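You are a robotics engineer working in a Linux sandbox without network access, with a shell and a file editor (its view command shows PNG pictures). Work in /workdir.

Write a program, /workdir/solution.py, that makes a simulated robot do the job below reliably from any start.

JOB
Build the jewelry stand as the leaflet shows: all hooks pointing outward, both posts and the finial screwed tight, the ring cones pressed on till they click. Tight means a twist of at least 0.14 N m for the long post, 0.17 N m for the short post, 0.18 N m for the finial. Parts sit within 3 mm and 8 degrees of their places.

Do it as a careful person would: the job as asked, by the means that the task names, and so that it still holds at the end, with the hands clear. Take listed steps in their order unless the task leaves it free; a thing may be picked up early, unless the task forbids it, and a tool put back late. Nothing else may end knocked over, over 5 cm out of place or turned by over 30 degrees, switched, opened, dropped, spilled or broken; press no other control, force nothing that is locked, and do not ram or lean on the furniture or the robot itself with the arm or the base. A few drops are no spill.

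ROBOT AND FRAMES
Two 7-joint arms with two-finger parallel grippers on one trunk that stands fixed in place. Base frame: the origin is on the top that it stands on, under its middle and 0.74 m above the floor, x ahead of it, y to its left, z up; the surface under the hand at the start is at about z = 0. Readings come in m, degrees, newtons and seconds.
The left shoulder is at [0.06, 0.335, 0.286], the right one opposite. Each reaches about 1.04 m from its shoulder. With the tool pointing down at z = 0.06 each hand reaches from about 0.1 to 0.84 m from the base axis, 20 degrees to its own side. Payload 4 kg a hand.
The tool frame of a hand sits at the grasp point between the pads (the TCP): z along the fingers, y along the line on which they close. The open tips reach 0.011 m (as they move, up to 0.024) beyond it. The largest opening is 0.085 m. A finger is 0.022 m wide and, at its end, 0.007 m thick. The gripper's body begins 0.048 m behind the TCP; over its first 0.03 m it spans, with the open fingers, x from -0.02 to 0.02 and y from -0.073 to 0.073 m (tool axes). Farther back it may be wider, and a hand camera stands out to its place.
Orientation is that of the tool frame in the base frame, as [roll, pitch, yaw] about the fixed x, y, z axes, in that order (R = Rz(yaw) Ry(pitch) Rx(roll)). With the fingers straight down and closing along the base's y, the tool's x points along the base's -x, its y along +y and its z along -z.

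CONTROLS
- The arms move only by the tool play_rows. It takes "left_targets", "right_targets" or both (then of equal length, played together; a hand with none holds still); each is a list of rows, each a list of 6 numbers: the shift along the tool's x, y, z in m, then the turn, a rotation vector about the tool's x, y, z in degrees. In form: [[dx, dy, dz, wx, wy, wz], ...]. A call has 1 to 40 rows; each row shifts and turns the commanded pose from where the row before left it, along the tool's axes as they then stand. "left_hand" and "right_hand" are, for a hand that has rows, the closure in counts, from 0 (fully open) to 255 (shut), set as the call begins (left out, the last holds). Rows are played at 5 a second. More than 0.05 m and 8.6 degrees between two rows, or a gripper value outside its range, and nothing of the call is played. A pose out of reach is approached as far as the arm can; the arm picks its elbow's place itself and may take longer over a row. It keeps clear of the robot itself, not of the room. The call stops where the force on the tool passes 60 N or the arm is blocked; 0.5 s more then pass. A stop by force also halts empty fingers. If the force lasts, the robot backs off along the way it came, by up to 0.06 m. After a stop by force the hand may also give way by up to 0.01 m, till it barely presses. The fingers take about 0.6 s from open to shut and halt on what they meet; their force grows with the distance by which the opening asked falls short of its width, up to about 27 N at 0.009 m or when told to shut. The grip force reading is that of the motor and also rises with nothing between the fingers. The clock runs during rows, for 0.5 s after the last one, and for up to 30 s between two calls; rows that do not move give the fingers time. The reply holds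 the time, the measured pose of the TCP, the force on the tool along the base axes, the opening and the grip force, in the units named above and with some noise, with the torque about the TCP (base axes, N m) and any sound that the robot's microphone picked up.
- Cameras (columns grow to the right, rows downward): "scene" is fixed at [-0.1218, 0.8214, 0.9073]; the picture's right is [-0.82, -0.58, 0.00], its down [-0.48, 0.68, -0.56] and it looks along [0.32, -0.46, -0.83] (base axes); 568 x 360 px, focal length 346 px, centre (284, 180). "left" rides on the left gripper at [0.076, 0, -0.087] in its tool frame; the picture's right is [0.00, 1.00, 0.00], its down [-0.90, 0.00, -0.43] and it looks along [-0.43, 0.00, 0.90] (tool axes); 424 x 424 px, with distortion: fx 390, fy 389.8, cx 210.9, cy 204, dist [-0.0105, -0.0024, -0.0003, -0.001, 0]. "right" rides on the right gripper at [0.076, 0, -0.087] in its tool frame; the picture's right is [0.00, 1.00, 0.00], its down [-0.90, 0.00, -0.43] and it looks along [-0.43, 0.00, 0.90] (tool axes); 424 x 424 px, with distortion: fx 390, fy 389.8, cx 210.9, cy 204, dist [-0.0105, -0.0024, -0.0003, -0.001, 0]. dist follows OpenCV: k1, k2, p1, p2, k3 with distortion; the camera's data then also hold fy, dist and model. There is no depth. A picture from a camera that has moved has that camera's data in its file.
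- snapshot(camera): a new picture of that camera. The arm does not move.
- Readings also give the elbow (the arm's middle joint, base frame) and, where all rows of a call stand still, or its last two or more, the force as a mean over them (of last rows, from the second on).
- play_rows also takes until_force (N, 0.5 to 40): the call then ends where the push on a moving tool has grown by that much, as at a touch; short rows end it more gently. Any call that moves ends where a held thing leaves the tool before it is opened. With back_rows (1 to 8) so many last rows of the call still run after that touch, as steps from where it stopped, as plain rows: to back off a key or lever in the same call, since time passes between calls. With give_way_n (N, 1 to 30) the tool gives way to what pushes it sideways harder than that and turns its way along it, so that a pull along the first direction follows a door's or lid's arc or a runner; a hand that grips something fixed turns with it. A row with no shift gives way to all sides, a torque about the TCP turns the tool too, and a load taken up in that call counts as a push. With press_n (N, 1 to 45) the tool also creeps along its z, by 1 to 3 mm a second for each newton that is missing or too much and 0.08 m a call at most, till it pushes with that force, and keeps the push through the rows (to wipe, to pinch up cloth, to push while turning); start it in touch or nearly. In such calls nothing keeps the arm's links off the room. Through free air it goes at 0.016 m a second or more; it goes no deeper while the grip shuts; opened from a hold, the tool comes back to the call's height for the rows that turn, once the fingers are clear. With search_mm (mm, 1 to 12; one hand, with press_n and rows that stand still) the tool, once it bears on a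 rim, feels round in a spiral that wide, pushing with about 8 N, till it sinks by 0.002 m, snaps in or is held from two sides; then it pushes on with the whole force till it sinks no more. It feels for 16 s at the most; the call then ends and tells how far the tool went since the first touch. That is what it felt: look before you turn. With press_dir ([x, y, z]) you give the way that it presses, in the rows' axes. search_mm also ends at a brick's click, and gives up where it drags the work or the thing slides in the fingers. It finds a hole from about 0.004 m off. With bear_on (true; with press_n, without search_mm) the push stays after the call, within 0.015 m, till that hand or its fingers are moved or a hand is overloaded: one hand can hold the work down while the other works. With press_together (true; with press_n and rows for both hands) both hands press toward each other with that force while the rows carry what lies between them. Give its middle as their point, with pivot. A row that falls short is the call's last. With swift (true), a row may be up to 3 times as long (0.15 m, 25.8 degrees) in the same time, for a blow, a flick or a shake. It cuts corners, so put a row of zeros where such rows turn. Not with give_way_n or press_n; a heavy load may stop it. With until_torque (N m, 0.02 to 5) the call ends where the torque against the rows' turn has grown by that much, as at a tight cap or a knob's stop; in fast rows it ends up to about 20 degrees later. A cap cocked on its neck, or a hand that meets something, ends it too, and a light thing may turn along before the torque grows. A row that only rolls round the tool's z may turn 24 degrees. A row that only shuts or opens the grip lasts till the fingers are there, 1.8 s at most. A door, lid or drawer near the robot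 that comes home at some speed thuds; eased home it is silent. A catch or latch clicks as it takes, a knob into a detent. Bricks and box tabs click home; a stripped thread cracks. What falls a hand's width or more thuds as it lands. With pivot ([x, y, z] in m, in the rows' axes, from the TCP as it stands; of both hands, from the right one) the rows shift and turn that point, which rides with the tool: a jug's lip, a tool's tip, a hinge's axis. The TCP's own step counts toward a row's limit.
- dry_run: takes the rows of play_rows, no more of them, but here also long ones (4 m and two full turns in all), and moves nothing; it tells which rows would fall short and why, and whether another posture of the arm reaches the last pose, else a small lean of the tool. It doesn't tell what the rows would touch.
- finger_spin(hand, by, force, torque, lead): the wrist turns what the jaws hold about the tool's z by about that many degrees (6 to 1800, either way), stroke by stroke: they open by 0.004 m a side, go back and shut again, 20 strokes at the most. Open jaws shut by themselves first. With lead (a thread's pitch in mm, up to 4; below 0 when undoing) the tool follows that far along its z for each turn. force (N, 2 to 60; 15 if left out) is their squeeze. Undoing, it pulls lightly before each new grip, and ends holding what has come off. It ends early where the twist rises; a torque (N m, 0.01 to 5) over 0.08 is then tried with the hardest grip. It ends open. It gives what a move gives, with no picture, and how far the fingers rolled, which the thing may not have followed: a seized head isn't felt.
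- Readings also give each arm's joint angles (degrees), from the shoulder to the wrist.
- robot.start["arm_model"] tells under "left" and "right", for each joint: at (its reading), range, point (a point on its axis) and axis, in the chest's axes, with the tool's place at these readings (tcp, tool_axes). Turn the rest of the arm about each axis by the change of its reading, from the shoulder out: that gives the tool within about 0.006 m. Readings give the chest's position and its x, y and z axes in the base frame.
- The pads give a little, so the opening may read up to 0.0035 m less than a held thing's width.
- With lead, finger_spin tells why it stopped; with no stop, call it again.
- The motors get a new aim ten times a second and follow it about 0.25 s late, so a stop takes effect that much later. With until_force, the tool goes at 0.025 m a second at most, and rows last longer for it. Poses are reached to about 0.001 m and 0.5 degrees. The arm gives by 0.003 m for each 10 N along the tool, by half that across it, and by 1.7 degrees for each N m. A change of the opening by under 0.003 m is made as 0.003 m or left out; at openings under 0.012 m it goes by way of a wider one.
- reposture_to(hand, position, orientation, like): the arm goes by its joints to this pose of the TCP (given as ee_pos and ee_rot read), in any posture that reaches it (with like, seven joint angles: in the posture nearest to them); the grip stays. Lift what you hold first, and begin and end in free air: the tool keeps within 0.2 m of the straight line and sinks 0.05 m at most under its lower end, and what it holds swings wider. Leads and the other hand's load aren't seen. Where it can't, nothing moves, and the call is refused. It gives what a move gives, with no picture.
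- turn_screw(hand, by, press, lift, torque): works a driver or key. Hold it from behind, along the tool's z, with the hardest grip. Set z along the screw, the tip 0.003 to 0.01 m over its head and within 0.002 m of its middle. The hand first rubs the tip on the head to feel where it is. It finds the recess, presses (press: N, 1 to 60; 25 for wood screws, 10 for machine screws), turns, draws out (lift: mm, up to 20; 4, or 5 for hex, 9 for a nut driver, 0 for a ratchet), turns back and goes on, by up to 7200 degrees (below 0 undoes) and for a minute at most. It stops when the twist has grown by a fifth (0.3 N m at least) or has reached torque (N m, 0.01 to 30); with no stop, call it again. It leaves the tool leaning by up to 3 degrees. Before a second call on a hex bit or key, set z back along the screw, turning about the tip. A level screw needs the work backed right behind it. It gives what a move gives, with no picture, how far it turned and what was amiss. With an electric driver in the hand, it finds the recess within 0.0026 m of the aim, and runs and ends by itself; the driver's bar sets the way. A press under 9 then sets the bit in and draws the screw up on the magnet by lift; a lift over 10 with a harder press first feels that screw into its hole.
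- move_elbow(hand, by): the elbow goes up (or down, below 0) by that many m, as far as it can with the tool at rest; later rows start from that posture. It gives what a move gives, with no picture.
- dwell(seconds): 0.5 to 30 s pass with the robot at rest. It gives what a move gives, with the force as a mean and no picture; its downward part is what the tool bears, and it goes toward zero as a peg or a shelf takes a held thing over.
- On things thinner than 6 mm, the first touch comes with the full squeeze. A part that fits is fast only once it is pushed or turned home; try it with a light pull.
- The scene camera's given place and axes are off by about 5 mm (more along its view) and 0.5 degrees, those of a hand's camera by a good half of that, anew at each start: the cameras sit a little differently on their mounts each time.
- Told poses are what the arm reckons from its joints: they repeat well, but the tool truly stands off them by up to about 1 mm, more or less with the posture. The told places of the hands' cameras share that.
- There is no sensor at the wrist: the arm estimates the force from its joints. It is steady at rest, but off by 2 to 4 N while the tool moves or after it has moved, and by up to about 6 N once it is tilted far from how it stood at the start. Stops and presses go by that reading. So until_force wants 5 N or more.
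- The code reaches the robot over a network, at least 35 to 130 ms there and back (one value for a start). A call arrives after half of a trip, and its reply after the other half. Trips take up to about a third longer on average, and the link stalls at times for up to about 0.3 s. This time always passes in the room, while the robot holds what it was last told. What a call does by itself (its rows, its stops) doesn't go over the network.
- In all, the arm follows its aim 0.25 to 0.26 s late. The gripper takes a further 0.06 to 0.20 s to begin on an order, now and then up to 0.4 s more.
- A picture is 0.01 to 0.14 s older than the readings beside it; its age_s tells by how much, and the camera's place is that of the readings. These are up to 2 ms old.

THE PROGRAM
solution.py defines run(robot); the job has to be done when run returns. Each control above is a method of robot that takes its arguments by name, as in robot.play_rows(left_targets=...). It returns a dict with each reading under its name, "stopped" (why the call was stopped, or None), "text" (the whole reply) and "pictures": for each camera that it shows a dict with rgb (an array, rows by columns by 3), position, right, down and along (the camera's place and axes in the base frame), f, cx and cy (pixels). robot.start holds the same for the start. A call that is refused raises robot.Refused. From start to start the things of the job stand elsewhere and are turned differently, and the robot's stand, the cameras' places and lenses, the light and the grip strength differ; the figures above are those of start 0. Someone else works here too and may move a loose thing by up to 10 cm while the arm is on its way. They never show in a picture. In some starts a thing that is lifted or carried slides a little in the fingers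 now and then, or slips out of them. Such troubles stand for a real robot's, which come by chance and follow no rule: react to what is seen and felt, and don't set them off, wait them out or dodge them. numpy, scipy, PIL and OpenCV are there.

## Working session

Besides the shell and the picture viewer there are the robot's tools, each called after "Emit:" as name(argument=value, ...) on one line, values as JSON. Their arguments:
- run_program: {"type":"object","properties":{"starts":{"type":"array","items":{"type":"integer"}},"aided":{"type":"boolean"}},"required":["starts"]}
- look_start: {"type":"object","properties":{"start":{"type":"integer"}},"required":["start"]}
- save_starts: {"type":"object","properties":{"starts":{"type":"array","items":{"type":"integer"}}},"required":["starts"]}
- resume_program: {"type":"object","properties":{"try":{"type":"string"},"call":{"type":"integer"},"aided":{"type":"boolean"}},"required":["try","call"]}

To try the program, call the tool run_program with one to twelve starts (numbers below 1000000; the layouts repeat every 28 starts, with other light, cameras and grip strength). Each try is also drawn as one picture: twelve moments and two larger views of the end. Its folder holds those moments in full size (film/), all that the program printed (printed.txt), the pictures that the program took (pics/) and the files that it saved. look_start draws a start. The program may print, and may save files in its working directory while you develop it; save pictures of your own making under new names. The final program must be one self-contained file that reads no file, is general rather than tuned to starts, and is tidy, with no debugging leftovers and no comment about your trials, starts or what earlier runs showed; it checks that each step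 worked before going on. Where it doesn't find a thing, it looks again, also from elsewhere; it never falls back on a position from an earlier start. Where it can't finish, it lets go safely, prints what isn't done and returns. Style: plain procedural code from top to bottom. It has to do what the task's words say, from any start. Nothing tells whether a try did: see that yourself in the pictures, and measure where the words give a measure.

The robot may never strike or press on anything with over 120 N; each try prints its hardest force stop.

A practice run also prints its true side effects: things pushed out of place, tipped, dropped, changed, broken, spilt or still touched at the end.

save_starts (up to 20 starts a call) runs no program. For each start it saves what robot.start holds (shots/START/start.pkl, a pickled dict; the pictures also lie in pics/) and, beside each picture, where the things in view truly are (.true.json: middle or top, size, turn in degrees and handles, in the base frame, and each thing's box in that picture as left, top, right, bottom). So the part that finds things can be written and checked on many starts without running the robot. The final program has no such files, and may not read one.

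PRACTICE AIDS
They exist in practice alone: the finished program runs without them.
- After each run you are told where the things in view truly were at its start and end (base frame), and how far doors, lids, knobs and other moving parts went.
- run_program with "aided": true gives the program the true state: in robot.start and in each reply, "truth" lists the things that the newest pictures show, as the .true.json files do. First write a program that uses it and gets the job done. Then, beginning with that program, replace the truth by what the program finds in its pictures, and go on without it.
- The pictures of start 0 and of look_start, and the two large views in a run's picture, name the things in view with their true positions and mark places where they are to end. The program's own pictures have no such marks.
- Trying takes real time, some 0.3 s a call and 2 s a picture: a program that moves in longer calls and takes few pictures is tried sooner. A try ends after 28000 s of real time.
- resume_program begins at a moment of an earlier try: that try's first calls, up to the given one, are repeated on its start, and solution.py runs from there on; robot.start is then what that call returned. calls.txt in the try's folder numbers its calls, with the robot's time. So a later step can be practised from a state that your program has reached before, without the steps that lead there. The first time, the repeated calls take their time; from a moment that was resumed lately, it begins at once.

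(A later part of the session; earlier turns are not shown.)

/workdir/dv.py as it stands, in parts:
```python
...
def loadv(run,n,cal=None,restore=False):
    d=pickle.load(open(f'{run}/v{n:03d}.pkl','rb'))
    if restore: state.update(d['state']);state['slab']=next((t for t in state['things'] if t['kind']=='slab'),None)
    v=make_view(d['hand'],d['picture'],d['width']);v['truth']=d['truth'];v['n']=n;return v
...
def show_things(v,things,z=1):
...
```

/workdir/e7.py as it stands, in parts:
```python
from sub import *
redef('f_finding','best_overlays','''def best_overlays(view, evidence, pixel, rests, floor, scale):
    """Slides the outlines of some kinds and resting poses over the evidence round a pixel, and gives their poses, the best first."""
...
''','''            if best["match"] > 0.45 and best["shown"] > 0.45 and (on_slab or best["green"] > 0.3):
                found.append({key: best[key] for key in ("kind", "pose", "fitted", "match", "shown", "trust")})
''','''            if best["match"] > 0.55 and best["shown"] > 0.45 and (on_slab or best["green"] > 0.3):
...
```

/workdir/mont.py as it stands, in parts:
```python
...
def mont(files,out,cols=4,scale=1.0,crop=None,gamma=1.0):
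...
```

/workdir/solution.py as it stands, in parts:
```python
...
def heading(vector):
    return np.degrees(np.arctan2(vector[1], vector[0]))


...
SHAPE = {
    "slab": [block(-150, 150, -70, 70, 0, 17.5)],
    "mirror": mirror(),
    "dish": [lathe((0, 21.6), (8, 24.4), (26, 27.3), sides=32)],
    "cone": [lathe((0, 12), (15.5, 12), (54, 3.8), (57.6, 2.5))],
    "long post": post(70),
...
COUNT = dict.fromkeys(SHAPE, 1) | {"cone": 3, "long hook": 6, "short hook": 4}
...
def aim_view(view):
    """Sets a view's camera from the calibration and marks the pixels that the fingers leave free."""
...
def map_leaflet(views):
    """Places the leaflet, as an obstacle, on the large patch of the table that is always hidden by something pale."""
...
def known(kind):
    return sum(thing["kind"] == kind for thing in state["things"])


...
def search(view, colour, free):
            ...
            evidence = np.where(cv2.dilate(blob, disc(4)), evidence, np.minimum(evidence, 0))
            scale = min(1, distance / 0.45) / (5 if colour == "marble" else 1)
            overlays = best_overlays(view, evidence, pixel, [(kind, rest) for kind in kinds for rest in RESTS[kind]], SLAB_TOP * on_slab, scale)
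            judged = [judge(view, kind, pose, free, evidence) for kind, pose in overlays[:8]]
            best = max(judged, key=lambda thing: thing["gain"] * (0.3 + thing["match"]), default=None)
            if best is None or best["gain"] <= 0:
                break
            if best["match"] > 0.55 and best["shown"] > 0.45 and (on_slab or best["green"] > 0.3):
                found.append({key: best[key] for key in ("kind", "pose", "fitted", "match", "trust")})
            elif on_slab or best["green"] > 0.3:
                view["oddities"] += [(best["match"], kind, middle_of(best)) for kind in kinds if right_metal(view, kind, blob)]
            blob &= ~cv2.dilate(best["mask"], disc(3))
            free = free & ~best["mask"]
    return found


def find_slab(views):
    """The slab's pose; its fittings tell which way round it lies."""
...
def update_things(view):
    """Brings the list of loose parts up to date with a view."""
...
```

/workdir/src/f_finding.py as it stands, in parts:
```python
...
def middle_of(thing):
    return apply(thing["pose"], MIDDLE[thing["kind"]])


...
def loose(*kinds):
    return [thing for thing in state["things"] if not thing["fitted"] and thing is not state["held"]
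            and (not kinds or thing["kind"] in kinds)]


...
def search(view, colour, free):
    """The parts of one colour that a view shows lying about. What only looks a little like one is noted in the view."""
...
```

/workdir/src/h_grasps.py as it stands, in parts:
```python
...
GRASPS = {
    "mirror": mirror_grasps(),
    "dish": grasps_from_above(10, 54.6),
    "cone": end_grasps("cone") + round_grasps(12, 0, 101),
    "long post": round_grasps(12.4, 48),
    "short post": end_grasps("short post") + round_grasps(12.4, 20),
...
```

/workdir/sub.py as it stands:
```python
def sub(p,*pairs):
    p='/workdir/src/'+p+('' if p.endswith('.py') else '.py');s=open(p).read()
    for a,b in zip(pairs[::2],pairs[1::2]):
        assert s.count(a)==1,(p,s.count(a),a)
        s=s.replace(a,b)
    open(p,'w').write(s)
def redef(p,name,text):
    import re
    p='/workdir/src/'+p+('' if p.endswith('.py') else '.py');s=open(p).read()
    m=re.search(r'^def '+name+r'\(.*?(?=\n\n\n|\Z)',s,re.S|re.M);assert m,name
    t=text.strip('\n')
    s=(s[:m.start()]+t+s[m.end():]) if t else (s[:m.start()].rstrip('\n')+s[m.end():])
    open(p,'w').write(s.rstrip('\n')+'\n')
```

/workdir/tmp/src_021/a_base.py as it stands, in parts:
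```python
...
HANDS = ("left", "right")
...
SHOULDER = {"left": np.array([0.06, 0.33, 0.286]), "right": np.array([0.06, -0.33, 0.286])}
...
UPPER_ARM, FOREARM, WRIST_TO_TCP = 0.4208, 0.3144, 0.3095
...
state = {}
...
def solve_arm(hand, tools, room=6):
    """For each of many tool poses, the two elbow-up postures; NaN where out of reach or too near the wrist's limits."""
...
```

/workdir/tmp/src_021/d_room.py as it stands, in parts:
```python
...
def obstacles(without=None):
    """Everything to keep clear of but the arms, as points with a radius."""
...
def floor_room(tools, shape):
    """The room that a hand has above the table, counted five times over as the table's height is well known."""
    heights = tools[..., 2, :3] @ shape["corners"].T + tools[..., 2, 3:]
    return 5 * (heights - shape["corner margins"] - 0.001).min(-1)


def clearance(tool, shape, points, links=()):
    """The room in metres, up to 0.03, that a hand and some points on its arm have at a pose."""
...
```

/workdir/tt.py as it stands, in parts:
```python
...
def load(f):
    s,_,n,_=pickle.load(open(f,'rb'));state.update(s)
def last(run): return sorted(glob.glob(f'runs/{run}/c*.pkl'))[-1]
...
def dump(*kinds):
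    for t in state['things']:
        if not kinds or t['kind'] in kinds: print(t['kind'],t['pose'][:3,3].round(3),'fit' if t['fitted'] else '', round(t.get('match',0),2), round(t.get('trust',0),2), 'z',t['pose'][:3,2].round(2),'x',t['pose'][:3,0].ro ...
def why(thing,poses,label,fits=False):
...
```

```bash
cd /workdir && cat > t21.py <<'EOF'
exec(open('tt.py').read())
load(last('021_start4')); state['failed']=[]
t=loose('short hook')[0]; dump('short hook','slab')
why(t,[t['pose']],'pick')
for h in HANDS:
  for i,g in enumerate(GRASPS['short hook']):
    tool=t['pose']@g['tool']
    if tool[2,2]<-0.42 and abs(tool[2,1])<0.56 and floor_room(tool[None],g['shape'])[0]>0.002:
        if h=='left':
            reach=tool[:3,3]-WRIST_TO_TCP*tool[:3,2]-SHOULDER[h]
            print(i,tool[:3,2].round(2),tool[:3,0].round(2),'span',np.linalg.norm(reach).round(3),'room',round(clearance(tool,g['shape'],obstacles(without=t)),4), solve_arm('left',tool[None],0)[0].round(0).tolist())
EOF
python t21.py; grep -n "PLAN\|TROUBLE" runs/021_start4/log.txt | tail -12; ls runs/021_start4/ | head -3; ls runs/021_start4/film
```

```text
slab [0.29 0.25 0.  ] fit 0 0 z [ 0. -0.  1.] x [-0. -1. -0.]
short hook [0.33  0.25  0.167] fit 0.83 0.3 z [ 0. -0.  1.] x [ 1. -0. -0.]
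short hook [0.29  0.21  0.167] fit 0.81 0.3 z [ 0. -0.  1.] x [-0. -1. -0.]
short hook [0.25  0.25  0.167] fit 0.83 0.3 z [ 0. -0.  1.] x [-1.  0.  0.]
short hook [0.165 0.346 0.007]  0.78 1.3 z [-1.   -0.09  0.  ] x [ 0.09 -1.    0.  ]
pick left [(12, 0, -5, -5), (22, 217, -4, -7), (23, 60, -4, -7)]
pick right [(10, 216, -5, 1), (11, 230, -13, -13), (6, 68, -15, -15), (20, 123, -14, -15), (21, 16, -14, -15), (14, 210, -25, -25), (15, 52, -25, -25), (16, 76, -25, -25)]
0 [ 0.7   0.06 -0.71] [0.7  0.06 0.71] span 0.148 room -0.054 [[nan, nan, nan, nan, nan, nan, nan], [nan, nan, nan, nan, nan, nan, nan]]
1 [ 0.7   0.06 -0.71] [-0.7  -0.06 -0.71] span 0.148 room -0.054 [[nan, nan, nan, nan, nan, nan, nan], [nan, nan, nan, nan, nan, nan, nan]]
2 [ 0.78  0.07 -0.62] [0.61 0.06 0.79] span 0.184 room -0.054 [[nan, nan, nan, nan, nan, nan, nan], [nan, nan, nan, nan, nan, nan, nan]]
4 [ 0.61  0.06 -0.79] [0.78 0.07 0.62] span 0.112 room -0.054 [[nan, nan, nan, nan, nan, nan, nan], [nan, nan, nan, nan, nan, nan, nan]]
5 [ 0.61  0.06 -0.79] [-0.78 -0.07 -0.62] span 0.112 room -0.054 [[nan, nan, nan, nan, nan, nan, nan], [nan, nan, nan, nan, nan, nan, nan]]
6 [ 0. -0. -1.] [ 1.    0.09 -0.  ] span 0.112 room -0.0149 [[nan, nan, nan, nan, nan, nan, nan], [nan, nan, nan, nan, nan, nan, nan]]
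7 [ 0. -0. -1.] [-1.   -0.09  0.  ] span 0.112 room -0.054 [[nan, nan, nan, nan, nan, nan, nan], [nan, nan, nan, nan, nan, nan, nan]]
8 [ 0.34  0.03 -0.94] [0.94 0.09 0.34] span 0.042 room -0.054 [[nan, nan, nan, nan, nan, nan, nan], [nan, nan, nan, nan, nan, nan, nan]]
9 [ 0.34  0.03 -0.94] [-0.94 -0.09 -0.34] span 0.042 room -0.054 [[nan, nan, nan, nan, nan, nan, nan], [nan, nan, nan, nan, nan, nan, nan]]
10 [-0.34 -0.03 -0.94] [ 0.94  0.09 -0.34] span 0.214 room -0.0045 [[nan, nan, nan, nan, nan, nan, nan], [nan, nan, nan, nan, nan, nan, nan]]
11 [-0.34 -0.03 -0.94] [-0.94 -0.09  0.34] span 0.214 room -0.0133 [[nan, nan, nan, nan, nan, nan, nan], [nan, nan, nan, nan, nan, nan, nan]]
12 [-0.7  -0.06 -0.71] [ 0.7   0.06 -0.71] span 0.336 room -0.0045 [[6.0, 50.0, 0.0, 128.0, 1.0, 47.0, 0.0], [nan, nan, nan, nan, nan, nan, nan]]
13 [-0.7  -0.06 -0.71] [-0.7  -0.06  0.71] span 0.336 room -0.0045 [[nan, nan, nan, nan, nan, nan, nan], [nan, nan, nan, nan, nan, nan, nan]]
14 [ 0. -0. -1.] [ 0.09 -1.    0.  ] span 0.114 room -0.0254 [[nan, nan, nan, nan, nan, nan, nan], [nan, nan, nan, nan, nan, nan, nan]]
15 [ 0. -0. -1.] [-0.09  1.   -0.  ] span 0.114 room -0.0254 [[nan, nan, nan, nan, nan, nan, nan], [nan, nan, nan, nan, nan, nan, nan]]
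16 [-0.04  0.42 -0.91] [ 0.08 -0.9  -0.42] span 0.17 room -0.0247 [[nan, nan, nan, nan, nan, nan, nan], [nan, nan, nan, nan, nan, nan, nan]]
17 [-0.04  0.42 -0.91] [-0.08  0.9   0.42] span 0.17 room -0.0247 [[nan, nan, nan, nan, nan, nan, nan], [nan, nan, nan, nan, nan, nan, nan]]
18 [ 0.04 -0.42 -0.91] [ 0.08 -0.9   0.42] span 0.18 room -0.0203 [[nan, nan, nan, nan, nan, nan, nan], [nan, nan, nan, nan, nan, nan, nan]]
19 [ 0.04 -0.42 -0.91] [-0.08  0.9  -0.42] span 0.18 room -0.0203 [[nan, nan, nan, nan, nan, nan, nan], [nan, nan, nan, nan, nan, nan, nan]]
20 [-0.06  0.7  -0.71] [ 0.06 -0.7  -0.71] span 0.253 room -0.0137 [[-60.0, 52.0, 0.0, 143.0, 33.0, 32.0, -11.0], [-60.0, 52.0, 0.0, 143.0, -147.0, -32.0, 169.0]]
21 [-0.06  0.7  -0.71] [-0.06  0.7   0.71] span 0.253 room -0.0137 [[-60.0, 52.0, 0.0, 143.0, 33.0, 32.0, 169.0], [-60.0, 52.0, 0.0, 143.0, -147.0, -32.0, -11.0]]
22 [ 0.06 -0.7  -0.71] [ 0.06 -0.7   0.71] span 0.264 room -0.004 [[72.0, 51.0, 0.0, 141.0, -30.0, 34.0, -172.0], [72.0, 51.0, 0.0, 141.0, 150.0, -34.0, 8.0]]
23 [ 0.06 -0.7  -0.71] [-0.06  0.7  -0.71] span 0.264 room -0.004 [[72.0, 51.0, 0.0, 141.0, -30.0, 34.0, 8.0], [72.0, 51.0, 0.0, 141.0, 150.0, -34.0, -172.0]]
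994: 1477.5 TROUBLE there was no way to fit a short hook
998: 1480.9 TROUBLE there was no way to fit a short hook
1000: 1480.9 TROUBLE there was no way to fit a short hook
1002: 1480.9 TROUBLE there was no way to fit a short hook
1006: 1485.4 TROUBLE there was no way to fit a short hook
1010: 1488.9 TROUBLE there was no way to fit a short hook
1012: 1488.9 TROUBLE there was no way to fit a short hook
1014: 1488.9 TROUBLE there was no way to fit a short hook
1018: 1493.2 TROUBLE there was no way to fit a short hook
1022: 1499.4 TROUBLE there was no way to fit a short hook
1026: 1499.4 PLAN finial [('l', [19], 0, 123, [0.07, 0.16]), ('l', [19], 0, 4, [0.54, -0.04]), ('r', [10], 0, 0, [0.54, -0.04]), ('r', [10], 0, 44, [0.29, 0.25])]
1047: 1533.0 PLAN finial [('l', [10], 0, 2, [0.54, -0.04]), ('l', [10], 0, 48, [0.29, 0.25])]
c0040.pkl
c0047.pkl
c0049.pklls: cannot access 'runs/021_start4/film': No such file or directory
```

```bash
cd /workdir && sed -n 985,1025p runs/021_start4/log.txt | cut -c1-150 | grep -v "#.*\(play\|repo\)"; cat pv.py; cat > t22.py <<'EOF'
exec(open('tt.py').read())
load(last('021_start4')); state['failed']=[]
t=loose('short hook')[0]
pts=obstacles(without=t); m=middle_of(t)
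near=pts[np.linalg.norm(pts[:,:2]-m[:2],axis=1)<0.06]
print(len(near), near[:40].round(3))
EOF
python t22.py | head -20
```

```text
 1473.9   #574 picture 103 left
 1473.9 hub 0.8585 0.0792 [ 0.0003 -0.0003  0.    ] -0.2166
 1473.9 stand 0.7952 0.0618 [-0.0004  0.0002  0.    ] 0.2932
 1473.9 hub 0.7758 0.0859 [ 0.0005 -0.0002  0.    ] -0.3539
 1473.9 sits short hook 0.6432 0.8726 stuck 0.7611 [0.0013 0.0014 0.0002] 7.731
 1473.9 CHECKPOINT short hook 574
 1477.5   #576 picture 104 left
 1477.5 TROUBLE there was no way to fit a short hook
 1477.5 CHECKPOINT short hook 576
 1480.9   #578 picture 105 left
 1480.9 TROUBLE there was no way to fit a short hook
 1480.9 CHECKPOINT short hook 578
 1480.9 TROUBLE there was no way to fit a short hook
 1480.9 CHECKPOINT short hook 578
 1480.9 TROUBLE there was no way to fit a short hook
 1480.9 CHECKPOINT short hook 578
 1485.4   #580 picture 106 left
 1485.4 TROUBLE there was no way to fit a short hook
 1485.4 CHECKPOINT short hook 580
 1488.9   #582 picture 107 left
 1488.9 TROUBLE there was no way to fit a short hook
 1488.9 CHECKPOINT short hook 582
 1488.9 TROUBLE there was no way to fit a short hook
 1488.9 CHECKPOINT short hook 582
 1488.9 TROUBLE there was no way to fit a short hook
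 1488.9 CHECKPOINT short hook 582
 1493.2   #584 picture 108 left
 1493.2 TROUBLE there was no way to fit a short hook
 1493.2 CHECKPOINT short hook 584
 1499.4   #586 picture 109 left
 1499.4 TROUBLE there was no way to fit a short hook
 1499.4 CHECKPOINT finial 586
 1499.4 CHECKPOINT finial 586
 1499.4 CHECKPOINT finial 586
# pv.py run n1 n2 ... : pictures with overlay of things
exec(open('dv.py').read())
run=glob.glob('runs/'+sys.argv[1]+'*')[0];ims=[];z=float(os.environ.get('Z',1));crop=eval(os.environ.get('C','None'))
for n in sys.argv[2:]:
    v=loadv(run,int(n),restore=True);h=state['held']
    if h and h['hand']==v['camera']: h['pose']=v['tool']@h['grip']
    im=bgr(v,z) if os.environ.get('N') else show_things(v,state['things'],z)
    if crop: im=im[int(crop[1]*z):int(crop[3]*z),int(crop[0]*z):int(crop[2]*z)].copy()
    cv2.putText(im,n,(3,14),0,0.5,(0,255,255),1);ims.append(im)
mont(ims,'tmp/a.png',cols=int(os.environ.get('K',3)))
0 []
```

```bash
cd /workdir && python pv.py 021_start4 104 105 106 && cat > t22.py <<'EOF'
exec(open('tt.py').read())
load(last('021_start4')); state['failed']=[]
t=loose('short hook')[0]
pts=obstacles(without=t); m=middle_of(t)
for i in (10,12,22,23):
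    g=GRASPS['short hook'][i]; tool=t['pose']@g['tool']
    r=[clearance(tool,g['shape'],np.vstack([p[None],[[9,9,9,0]]])) for p in pts[np.linalg.norm(pts[:,:2]-m[:2],axis=1)<0.25][::3]]
    q=pts[np.linalg.norm(pts[:,:2]-m[:2],axis=1)<0.25][::3][np.argsort(r)[:3]]
    print(i,np.sort(r)[:3],q.round(3).tolist())
EOF
python t22.py; grep -n "PLAN short hook\|spot short\|slipped" runs/021_start4/log.txt | cut -c1-170
```

```text
10 [-0.0045 -0.0045 -0.0045] [[0.208, 0.299, 0.125, 0.0], [0.211, 0.298, 0.116, 0.0], [0.212, 0.297, 0.113, 0.0]]
12 [-0.0045 -0.0045 -0.0045] [[0.292, 0.326, 0.11, 0.0], [0.292, 0.34, 0.108, 0.0], [0.292, 0.335, 0.109, 0.0]]
22 [-0.004   0.0074  0.0093] [[0.06, 0.33, 0.075, 0.05], [0.06, 0.33, 0.037, 0.05], [0.06, 0.33, 0.112, 0.05]]
23 [-0.004   0.0074  0.0093] [[0.06, 0.33, 0.075, 0.05], [0.06, 0.33, 0.037, 0.05], [0.06, 0.33, 0.112, 0.05]]
114:  197.3 TROUBLE the cone slipped out of the fingers
611:  935.0 TROUBLE the long hook slipped out of the fingers
710: 1039.0 TROUBLE the long hook slipped out of the fingers
752: 1088.6 spot short post 0.982 0.9487 [0.1308 0.5825 0.0124]
775: 1117.9 spot short post 0.8811 1.0 [ 0.4405 -0.1402  0.0001]
804: 1144.3 spot short post 0.8671 1.0 [ 0.5395 -0.0398  0.0001]
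872: 1338.1 PLAN short hook [('l', [0], 0, 160, [0.37, 0.63]), ('l', [0], 0, 95, [0.29, 0.21])]
876: 1346.3 spot short hook 0.8 1.0 [0.3677 0.628  0.007 ]
910: 1377.5 PLAN short hook [('l', [0], 0, 140, [0.47, 0.54]), ('l', [0], 0, 102, [0.25, 0.25])]
916: 1392.1 spot short hook 0.8258 1.0 [0.47   0.5358 0.007 ]
951: 1425.8 PLAN short hook [('l', [0], 0, 65, [0.12, 0.64]), ('l', [0], 0, 111, [0.33, 0.25])]
956: 1440.2 spot short hook 0.8268 1.0 [0.1141 0.6415 0.007 ]
```

View /workdir/tmp/a.png

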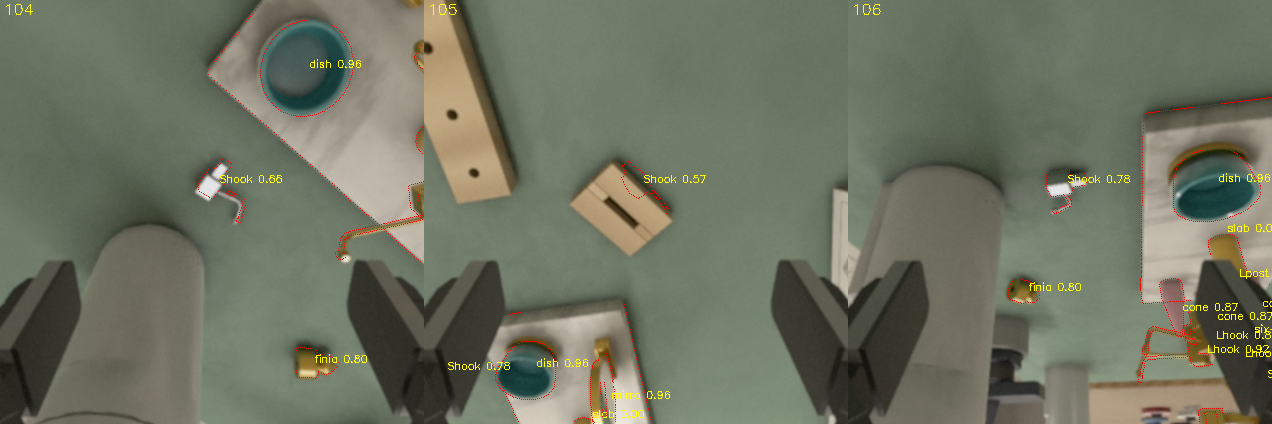

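Emit:
run_program(starts=[0,2,3,1,22,7,9,10], aided=true)

```text
start 0: the program ran to its end; ended at 64 s after 35 calls; force stops 0; side effects: none; picture: runs/022_start0/film.png
truly, at the start (base frame, m): marble slab middle [0.29, 0.25, 0.016], turned -90.0 degrees; earring dish middle [0.132, 0.675, 0.013], turned -169.0 degrees; two-sided mirror middle [0.369, 0.499, 0.041], turned -87.0 degrees; six-way hub middle [0.46, 0.276, 0.013], turned -48.0 degrees; long hook middle [0.39, -0.033, 0.007], turned -126.0 degrees; long hook middle [0.508, 0.093, 0.007], turned 133.0 degrees; long hook middle [0.411, -0.163, 0.007], turned 1.0 degrees; four-way hub middle [0.47, 0.625, 0.013], turned 163.0 degrees; short hook middle [0.338, 0.62, 0.007], turned 101.0 degrees; short hook middle [0.231, 0.755, 0.007], turned 95.0 degrees; short hook middle [0.244, 0.452, 0.007], turned -80.0 degrees; short hook middle [0.591, 0.5, 0.007], turned -21.0 degrees; ring cone middle [0.243, 0.037, 0.008], turned -134.0 degrees; ring cone middle [0.163, 0.281, 0.008], turned 9.0 degrees; ring cone middle [0.115, -0.003, 0.008], turned -116.0 degrees; long post middle [0.472, 0.167, 0.054], turned -111.0 degrees
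truly, at the end (base frame, m): marble slab middle [0.29, 0.25, 0.016], turned -90.0 degrees; earring dish middle [0.132, 0.675, 0.013], turned -169.0 degrees; two-sided mirror middle [0.369, 0.499, 0.041], turned -87.0 degrees; six-way hub middle [0.46, 0.276, 0.013], turned -48.0 degrees; long hook middle [0.39, -0.033, 0.007], turned -126.0 degrees; long hook middle [0.508, 0.093, 0.007], turned 133.0 degrees; long hook middle [0.411, -0.163, 0.007], turned 1.0 degrees; four-way hub middle [0.47, 0.625, 0.013], turned 163.0 degrees; short hook middle [0.338, 0.62, 0.007], turned 101.0 degrees; short hook middle [0.231, 0.755, 0.007], turned 95.0 degrees; short hook middle [0.244, 0.452, 0.007], turned -80.0 degrees; short hook middle [0.591, 0.5, 0.007], turned -21.0 degrees; ring cone middle [0.243, 0.037, 0.008], turned -134.0 degrees; ring cone middle [0.163, 0.281, 0.008], turned 9.0 degrees; long post middle [0.472, 0.167, 0.054], turned -111.0 degrees; short post middle [0.476, 0.451, 0.013], turned 111.0 degrees
['CRASH'] 64 39

start 2: the program ran to its end; ended at 80 s after 45 calls; force stops 0; side effects: none; picture: runs/022_start2/film.png
truly, at the start (base frame, m): marble slab middle [0.285, -0.148, 0.016], turned -90.0 degrees; earring dish middle [0.146, 0.033, 0.013], turned -146.0 degrees; two-sided mirror middle [0.318, 0.07, 0.041], turned -101.0 degrees; six-way hub middle [0.495, -0.368, 0.013], turned -84.0 degrees; long hook middle [0.125, -0.125, 0.007], turned 32.0 degrees; long hook middle [0.442, -0.141, 0.007], turned 123.0 degrees; long hook middle [0.136, -0.2, 0.007], turned -9.0 degrees; long hook middle [0.172, -0.574, 0.007], turned -71.0 degrees; long hook middle [0.512, -0.48, 0.007], turned -128.0 degrees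; long hook middle [0.161, -0.376, 0.007], turned -158.0 degrees; four-way hub middle [0.5, 0.173, 0.013], turned 76.0 degrees; short hook middle [0.351, 0.216, 0.007], turned 142.0 degrees; ring cone middle [0.406, -0.273, 0.008], turned 98.0 degrees; ring cone middle [0.149, -0.344, 0.008], turned -69.0 degrees; ring cone middle [0.247, -0.554, 0.008], turned -38.0 degrees; long post middle [0.482, -0.217, 0.054], turned -85.0 degrees
truly, at the end (base frame, m): marble slab middle [0.285, -0.148, 0.016], turned -90.0 degrees; six-way hub middle [0.495, -0.368, 0.013], turned -84.0 degrees; long hook middle [0.442, -0.141, 0.007], turned 123.0 degrees; long hook middle [0.136, -0.2, 0.007], turned -9.0 degrees; long hook middle [0.172, -0.574, 0.007], turned -71.0 degrees; long hook middle [0.512, -0.48, 0.007], turned -128.0 degrees; long hook middle [0.161, -0.376, 0.007], turned -158.0 degrees; four-way hub middle [0.5, 0.173, 0.013], turned 76.0 degrees; short hook middle [0.155, 0.308, 0.007], turned 79.0 degrees; ring cone middle [0.406, -0.273, 0.008], turned 98.0 degrees; ring cone middle [0.149, -0.344, 0.008], turned -69.0 degrees; ring cone middle [0.247, -0.554, 0.008], turned -38.0 degrees; long post middle [0.482, -0.217, 0.054], turned -85.0 degrees; short post middle [0.458, 0.057, 0.013], turned 69.0 degrees; finial middle [0.258, -0.361, 0.014], turned -174.0 degrees
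['CRASH'] 80 51

start 3: the program ran to its end; ended at 80 s after 44 calls; force stops 0; side effects: none; picture: runs/022_start3/film.png
truly, at the start (base frame, m): marble slab middle [0.356, 0.068, 0.016], turned 4.0 degrees; earring dish middle [0.281, 0.195, 0.013], turned -92.0 degrees; two-sided mirror middle [0.362, 0.272, 0.041], turned -105.0 degrees; six-way hub middle [0.462, -0.167, 0.013], turned -87.0 degrees; long hook middle [0.494, -0.311, 0.007], turned 73.0 degrees; long hook middle [0.234, -0.397, 0.007], turned -74.0 degrees; long hook middle [0.553, -0.224, 0.007], turned 1.0 degrees; long hook middle [0.353, -0.316, 0.007], turned 2.0 degrees; long hook middle [0.108, -0.073, 0.007], turned 103.0 degrees; long hook middle [0.361, -0.238, 0.009], turned -49.0 degrees; four-way hub middle [0.543, 0.358, 0.013], turned -173.0 degrees; short hook middle [0.401, 0.527, 0.007], turned 156.0 degrees; short hook middle [0.143, 0.03, 0.007], turned -130.0 degrees; short hook middle [0.39, 0.421, 0.007], turned -161.0 degrees; ring cone middle [0.176, -0.301, 0.008], turned -121.0 degrees; ring cone middle [0.452, -0.064, 0.008], turned -75.0 degrees
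truly, at the end (base frame, m): marble slab middle [0.356, 0.068, 0.016], turned 4.0 degrees; earring dish middle [0.281, 0.195, 0.013], turned -92.0 degrees; two-sided mirror middle [0.362, 0.272, 0.041], turned -105.0 degrees; six-way hub middle [0.462, -0.167, 0.013], turned -87.0 degrees; long hook middle [0.494, -0.311, 0.007], turned 73.0 degrees; long hook middle [0.234, -0.397, 0.007], turned -74.0 degrees; long hook middle [0.553, -0.224, 0.007], turned 1.0 degrees; long hook middle [0.353, -0.316, 0.007], turned 2.0 degrees; long hook middle [0.108, -0.073, 0.007], turned 103.0 degrees; long hook middle [0.361, -0.238, 0.009], turned -49.0 degrees; four-way hub middle [0.543, 0.358, 0.013], turned -173.0 degrees; short hook middle [0.401, 0.527, 0.007], turned 156.0 degrees; short hook middle [0.143, 0.03, 0.007], turned -130.0 degrees; short hook middle [0.39, 0.421, 0.007], turned -161.0 degrees; ring cone middle [0.176, -0.301, 0.008], turned -121.0 degrees; short post middle [0.109, 0.242, 0.013], turned 3.0 degrees
['CRASH'] 80 50

start 1: the program ran to its end; ended at 68 s after 37 calls; force stops 0; side effects: none; picture: runs/022_start1/film.png
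truly, at the start (base frame, m): marble slab middle [0.29, 0.25, 0.016], turned -90.0 degrees; earring dish middle [0.422, 0.292, 0.013], turned -12.0 degrees; two-sided mirror middle [0.361, 0.458, 0.041], turned -99.0 degrees; six-way hub middle [0.453, 0.01, 0.013], turned -70.0 degrees; long hook middle [0.158, 0.261, 0.007], turned 105.0 degrees; long hook middle [0.366, -0.278, 0.007], turned 108.0 degrees; long hook middle [0.311, -0.018, 0.02], turned -163.0 degrees; long hook middle [0.118, 0.034, 0.007], turned 159.0 degrees; long hook middle [0.365, -0.107, 0.007], turned 93.0 degrees; four-way hub middle [0.531, 0.571, 0.013], turned -84.0 degrees; short hook middle [0.357, 0.574, 0.007], turned 151.0 degrees; short hook middle [0.435, 0.562, 0.007], turned -145.0 degrees; short hook middle [0.38, 0.693, 0.007], turned -169.0 degrees; ring cone middle [0.486, 0.211, 0.008], turned 154.0 degrees; ring cone middle [0.056, 0.207, 0.008], turned 7.0 degrees; ring cone middle [0.504, -0.115, 0.008], turned 113.0 degrees
truly, at the end (base frame, m): marble slab middle [0.29, 0.25, 0.016], turned -90.0 degrees; earring dish middle [0.422, 0.292, 0.013], turned -12.0 degrees; two-sided mirror middle [0.361, 0.458, 0.041], turned -99.0 degrees; six-way hub middle [0.453, 0.01, 0.013], turned -70.0 degrees; long hook middle [0.158, 0.261, 0.007], turned 105.0 degrees; long hook middle [0.366, -0.278, 0.007], turned 108.0 degrees; long hook middle [0.311, -0.018, 0.02], turned -163.0 degrees; long hook middle [0.118, 0.034, 0.007], turned 159.0 degrees; four-way hub middle [0.531, 0.571, 0.013], turned -84.0 degrees; short hook middle [0.357, 0.574, 0.007], turned 151.0 degrees; short hook middle [0.38, 0.693, 0.007], turned -169.0 degrees; ring cone middle [0.486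, 0.211, 0.008], turned 154.0 degrees; ring cone middle [0.056, 0.207, 0.008], turned 7.0 degrees; ring cone middle [0.504, -0.115, 0.008], turned 113.0 degrees; long post middle [0.403, 0.149, 0.054], turned -57.0 degrees; short post middle [0.463, 0.451, 0.013], turned -113.0 degrees
['CRASH'] 68 42

start 22: the program ran to its end; ended at 92 s after 58 calls; force stops 0; side effects: none; picture: runs/022_start22/film.png
truly, at the start (base frame, m): marble slab middle [0.29, 0.05, 0.016], turned -90.0 degrees; earring dish middle [0.143, 0.268, 0.013], turned -103.0 degrees; two-sided mirror middle [0.367, 0.262, 0.041], turned -89.0 degrees; six-way hub middle [0.421, -0.154, 0.013], turned 90.0 degrees; long hook middle [0.088, -0.196, 0.007], turned 92.0 degrees; long hook middle [0.435, -0.363, 0.007], turned 154.0 degrees; long hook middle [0.283, -0.131, 0.014], turned 66.0 degrees; long hook middle [0.223, -0.361, 0.007], turned 4.0 degrees; long hook middle [0.206, -0.437, 0.007], turned -31.0 degrees; four-way hub middle [0.523, 0.36, 0.013], turned -169.0 degrees; short hook middle [0.371, 0.43, 0.007], turned -50.0 degrees; short hook middle [0.415, 0.151, 0.007], turned -45.0 degrees; ring cone middle [0.152, 0.012, 0.008], turned -98.0 degrees; ring cone middle [0.142, -0.112, 0.008], turned -13.0 degrees; ring cone middle [0.388, -0.26, 0.008], turned -126.0 degrees; long post middle [0.395, 0.035, 0.054], turned -55.0 degrees
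truly, at the end (base frame, m): marble slab middle [0.29, 0.05, 0.016], turned -90.0 degrees; earring dish middle [0.143, 0.268, 0.013], turned -103.0 degrees; two-sided mirror middle [0.367, 0.262, 0.041], turned -89.0 degrees; long hook middle [0.088, -0.196, 0.007], turned 92.0 degrees; long hook middle [0.435, -0.363, 0.007], turned 154.0 degrees; long hook middle [0.223, -0.361, 0.007], turned 4.0 degrees; long hook middle [0.206, -0.437, 0.007], turned -31.0 degrees; four-way hub middle [0.523, 0.36, 0.013], turned -169.0 degrees; short hook middle [0.448, 0.499, 0.007], turned 85.0 degrees; short hook middle [0.371, 0.43, 0.007], turned -50.0 degrees; short hook middle [0.415, 0.151, 0.007], turned -45.0 degrees; ring cone middle [0.152, 0.012, 0.008], turned -98.0 degrees; ring cone middle [0.142, -0.112, 0.008], turned -13.0 degrees; ring cone middle [0.388, -0.26, 0.008], turned -126.0 degrees; long post middle [0.395, 0.035, 0.054], turned -55.0 degrees; short post middle [0.159, 0.114, 0.013], turned 80.0 degrees
['CRASH'] 92 59

start 7: the program ran to its end; ended at 86 s after 43 calls; force stops 0; side effects: none; picture: runs/022_start7/film.png
truly, at the start (base frame, m): marble slab middle [0.24, 0.1, 0.016], turned -90.0 degrees; earring dish middle [0.067, 0.477, 0.013], turned -144.0 degrees; two-sided mirror middle [0.428, 0.22, 0.041], turned -71.0 degrees; six-way hub middle [0.458, -0.256, 0.013], turned 73.0 degrees; long hook middle [0.179, -0.362, 0.007], turned -100.0 degrees; long hook middle [0.189, -0.445, 0.007], turned -157.0 degrees; long hook middle [0.351, -0.306, 0.007], turned -100.0 degrees; long hook middle [0.512, -0.153, 0.007], turned -54.0 degrees; long hook middle [0.115, -0.109, 0.007], turned -178.0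 degrees; long hook middle [0.368, -0.378, 0.007], turned -73.0 degrees; four-way hub middle [0.508, 0.469, 0.013], turned -72.0 degrees; short hook middle [0.346, 0.365, 0.007], turned -146.0 degrees; short hook middle [0.182, 0.31, 0.007], turned 134.0 degrees; short hook middle [0.263, 0.3, 0.007], turned -69.0 degrees; ring cone middle [0.369, -0.089, 0.008], turned -30.0 degrees; long post middle [0.348, 0.041, 0.054], turned -74.0 degrees
truly, at the end (base frame, m): marble slab middle [0.24, 0.1, 0.016], turned -90.0 degrees; earring dish middle [0.067, 0.477, 0.013], turned -144.0 degrees; two-sided mirror middle [0.428, 0.22, 0.041], turned -71.0 degrees; six-way hub middle [0.458, -0.256, 0.013], turned 73.0 degrees; long hook middle [0.179, -0.362, 0.007], turned -100.0 degrees; long hook middle [0.189, -0.445, 0.007], turned -157.0 degrees; long hook middle [0.351, -0.306, 0.007], turned -100.0 degrees; long hook middle [0.512, -0.153, 0.007], turned -54.0 degrees; long hook middle [0.115, -0.109, 0.007], turned -178.0 degrees; long hook middle [0.368, -0.378, 0.007], turned -73.0 degrees; four-way hub middle [0.508, 0.469, 0.013], turned -72.0 degrees; short hook middle [0.347, 0.465, 0.007], turned 156.0 degrees; short hook middle [0.346, 0.365, 0.007], turned -146.0 degrees; short hook middle [0.182, 0.31, 0.007], turned 134.0 degrees; short hook middle [0.263, 0.3, 0.007], turned -69.0 degrees; ring cone middle [0.369, -0.089, 0.008], turned -30.0 degrees
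['CRASH'] 86 53

start 9: the program ran to its end; ended at 75 s after 42 calls; force stops 0; side effects: none; picture: runs/022_start9/film.png
truly, at the start (base frame, m): marble slab middle [0.29, -0.15, 0.016], turned -90.0 degrees; earring dish middle [0.193, 0.08, 0.013], turned -102.0 degrees; six-way hub middle [0.462, -0.349, 0.013], turned 40.0 degrees; long hook middle [0.341, -0.601, 0.009], turned -103.0 degrees; long hook middle [0.421, -0.469, 0.007], turned 25.0 degrees; long hook middle [0.256, -0.459, 0.007], turned 93.0 degrees; long hook middle [0.229, -0.341, 0.007], turned 112.0 degrees; long hook middle [0.179, -0.651, 0.007], turned 87.0 degrees; long hook middle [0.064, -0.457, 0.007], turned 76.0 degrees; four-way hub middle [0.448, 0.092, 0.013], turned 98.0 degrees; short hook middle [0.178, 0.333, 0.007], turned 146.0 degrees; ring cone middle [0.098, -0.539, 0.008], turned -76.0 degrees; ring cone middle [0.396, -0.54, 0.008], turned 137.0 degrees; ring cone middle [0.501, -0.553, 0.008], turned -95.0 degrees; long post middle [0.393, -0.19, 0.054], turned -106.0 degrees; short post middle [0.083, 0.007, 0.013], turned -95.0 degrees
truly, at the end (base frame, m): marble slab middle [0.29, -0.15, 0.016], turned -90.0 degrees; six-way hub middle [0.462, -0.349, 0.013], turned 40.0 degrees; long hook middle [0.341, -0.601, 0.009], turned -103.0 degrees; long hook middle [0.421, -0.469, 0.007], turned 25.0 degrees; long hook middle [0.256, -0.459, 0.007], turned 93.0 degrees; long hook middle [0.229, -0.341, 0.007], turned 112.0 degrees; long hook middle [0.179, -0.651, 0.007], turned 87.0 degrees; long hook middle [0.064, -0.457, 0.007], turned 76.0 degrees; four-way hub middle [0.448, 0.092, 0.013], turned 98.0 degrees; short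 hook middle [0.368, 0.213, 0.007], turned -63.0 degrees; short hook middle [0.178, 0.333, 0.007], turned 146.0 degrees; ring cone middle [0.098, -0.539, 0.008], turned -76.0 degrees; ring cone middle [0.396, -0.54, 0.008], turned 137.0 degrees; long post middle [0.393, -0.19, 0.054], turned -106.0 degrees; short post middle [0.083, 0.007, 0.013], turned -95.0 degrees; long hook holder middle [0.315, -0.46, 0.01], turned -90.0 degrees
['CRASH'] 74 47

start 10: the program ran to its end; ended at 83 s after 42 calls; force stops 0; side effects: none; picture: runs/022_start10/film.png
truly, at the start (base frame, m): marble slab middle [0.24, 0.0, 0.016], turned -90.0 degrees; earring dish middle [0.536, 0.275, 0.013], turned -109.0 degrees; two-sided mirror middle [0.216, 0.223, 0.041], turned -81.0 degrees; six-way hub middle [0.415, -0.305, 0.013], turned -85.0 degrees; long hook middle [0.454, 0.114, 0.007], turned 75.0 degrees; long hook middle [0.304, -0.335, 0.007], turned -84.0 degrees; long hook middle [0.116, -0.109, 0.007], turned -8.0 degrees; long hook middle [0.192, -0.241, 0.007], turned 113.0 degrees; long hook middle [0.24, -0.503, 0.007], turned -105.0 degrees; long hook middle [0.182, -0.391, 0.007], turned 121.0 degrees; four-way hub middle [0.415, 0.215, 0.013], turned -90.0 degrees; short hook middle [-0.006, 0.237, 0.007], turned -45.0 degrees; short hook middle [0.123, 0.169, 0.007], turned -160.0 degrees; short hook middle [0.211, 0.535, 0.007], turned -17.0 degrees; ring cone middle [0.4, -0.015, 0.008], turned -47.0 degrees; ring cone middle [0.39, -0.19, 0.008], turned 131.0 degrees
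truly, at the end (base frame, m): marble slab middle [0.24, 0.0, 0.016], turned -90.0 degrees; earring dish middle [0.536, 0.275, 0.013], turned -109.0 degrees; six-way hub middle [0.415, -0.305, 0.013], turned -85.0 degrees; long hook middle [0.304, -0.335, 0.007], turned -84.0 degrees; long hook middle [0.116, -0.109, 0.007], turned -8.0 degrees; long hook middle [0.192, -0.241, 0.007], turned 113.0 degrees; long hook middle [0.24, -0.503, 0.007], turned -105.0 degrees; long hook middle [0.182, -0.391, 0.007], turned 121.0 degrees; four-way hub middle [0.415, 0.215, 0.013], turned -90.0 degrees; short hook middle [-0.006, 0.237, 0.007], turned -45.0 degrees; short hook middle [0.211, 0.535, 0.007], turned -17.0 degrees; ring cone middle [0.404, -0.42, 0.008], turned -54.0 degrees; short post middle [0.321, 0.404, 0.013], turned 85.0 degrees; finial middle [0.115, 0.026, 0.014], turned 78.0 degrees; leaflet middle [0.6, -0.089, 0.133], turned -89.0 degrees
['CRASH'] 83 51
```

```bash
cd /workdir && tail -12 runs/022_start0/log.txt; grep -h FOUND runs/022_*/log.txt
```

```text
   63.9 Traceback (most recent call last):
  File "solution.py", line 1950, in run
    survey(begin(robot))
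    ~~~~~~^^^^^^^^^^^^^^
  File "solution.py", line 1078, in survey
    pose = find_slab(views)
  File "solution.py", line 896, in find_slab
    best = max(best, (match * min(1, 0.4 + shown * thing["shown"]), pose), key=lambda option: option[0])
                                                   ~~~~~^^^^^^^^^
KeyError: 'shown'

   63.9 CHECKPOINT end 35
```

```bash
cd /workdir && python - <<'EOF'
from sub import *
sub('f_finding','''("kind", "pose", "fitted", "match", "trust")''','''("kind", "pose", "fitted", "match", "shown", "trust")''')
EOF
cat > t23.py <<'EOF'
exec(open('tt.py').read())
for run in sorted(glob.glob('runs/022_*')):
    load(run+'/'+os.path.basename(last(run[5:])))
    t0=time.time()
    views=[loadv(run,int(f[-7:-4])) for f in sorted(glob.glob(run+'/v*.pkl'))]
    for v in views: aim_view(v)
    pose=find_slab(views)
    state["slab"] = {"kind": "slab", "pose": pose, "fitted": True}; state["things"].append(state["slab"])
    map_leaflet(views)
    for v in views: aim_view(v); update_things(v)
    print(run,pose[:3,3].round(3),round(heading(pose[:3,0])),{k:known(k) for k in SHAPE if known(k)!=COUNT[k]},round(time.time()-t0))
EOF
python t23.py; python -m pyflakes solution.py 2>&1 | head
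```

```text
runs/022_start0 [ 0.289  0.251 -0.   ] -90 {} 16
runs/022_start1 [ 0.29  0.25 -0.  ] -90 {} 18
runs/022_start10 [0.241 0.    0.   ] -90 {} 22
runs/022_start2 [ 0.283 -0.147 -0.   ] -90 {} 22
runs/022_start22 [0.291 0.049 0.   ] -90 {} 35
runs/022_start3 [ 0.357  0.07  -0.   ] 4 {} 23
runs/022_start7 [ 0.241  0.101 -0.   ] -90 {} 25
python3.13: No module named pyflakesTraceback (most recent call last):
  File "/workdir/t23.py", line 9, in <module>
    map_leaflet(views)
    ~~~~~~~~~~~^^^^^^^
  File "/workdir/src/d_room.py", line 45, in map_leaflet
    local = np.abs(apply(inverse(slab), cells))
                         ~~~~~~~^^^^^^
  File "/workdir/src/a_base.py", line 42, in inverse
    return make_pose(-pose[:3, :3].T @ pose[:3, 3], pose[:3, :3].T)
                      ~~~~^^^^^^^^
TypeError: 'NoneType' object is not subscriptable
```

```bash
cd /workdir && cat > t24.py <<'EOF'
exec(open('tt.py').read())
run='runs/022_start9'
load(last('022_start9'))
views=[loadv(run,int(f[-7:-4])) for f in sorted(glob.glob(run+'/v*.pkl'))]
for v in views: aim_view(v)
ims=[]
for v in views:
    v['oddities']=[]
    f=search(v,'marble',v['free'])
    print(v['n'],[(t['pose'][:3,3].round(3),round(t['match'],2),round(t['shown'],2)) for t in f],[(round(o[0],2),o[2].round(2)) for o in v['oddities']])
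    ims.append(show_things(v,f,0.6))
mont(ims,'tmp/a.png',cols=6)
EOF
python t24.py
```

```text
1 [] [(np.float64(0.37), array([ 0.66, -0.09,  0.01])), (np.float64(0.83), array([0.84, 0.31, 0.01])), (np.float64(0.66), array([ 0.7 , -0.01,  0.01]))]
2 [] []
3 [] []
4 [(array([ 0.621, -0.085, -0.   ]), np.float64(0.9), np.float64(0.48)), (array([ 0.288, -0.15 , -0.   ]), np.float64(1.0), np.float64(0.93))] []
5 [] [(np.float64(0.08), array([-0.08,  0.06,  0.01])), (np.float64(0.31), array([-0.05,  0.32,  0.01]))]
6 [] [(np.float64(0.18), array([-0.1 ,  0.27,  0.01])), (np.float64(0.19), array([-0.05,  0.36,  0.01]))]
7 [] []
8 [] []
9 [] []
10 [] []
11 [] [(np.float64(0.99), array([ 0.29, -0.15,  0.01])), (np.float64(0.23), array([-0.1 , -0.27,  0.01])), (np.float64(1.0), array([-0.14, -0.46,  0.01]))]
12 [] [(np.float64(1.0), array([ 0.62, -0.21,  0.01])), (np.float64(1.0), array([ 0.29, -0.15,  0.01]))]
13 [(array([ 0.287, -0.15 ,  0.   ]), np.float64(1.0), np.float64(0.71))] [(np.float64(0.18), array([-0.1 , -0.37,  0.01])), (np.float64(1.0), array([-0.14, -0.2 ,  0.01]))]
14 [] []
15 [] []
16 [] [(np.float64(0.4), array([ 0.38, -0.97,  0.01])), (np.float64(0.07), array([ 0.88, -0.73,  0.01]))]
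17 [] []
18 [] []
19 [] []
```

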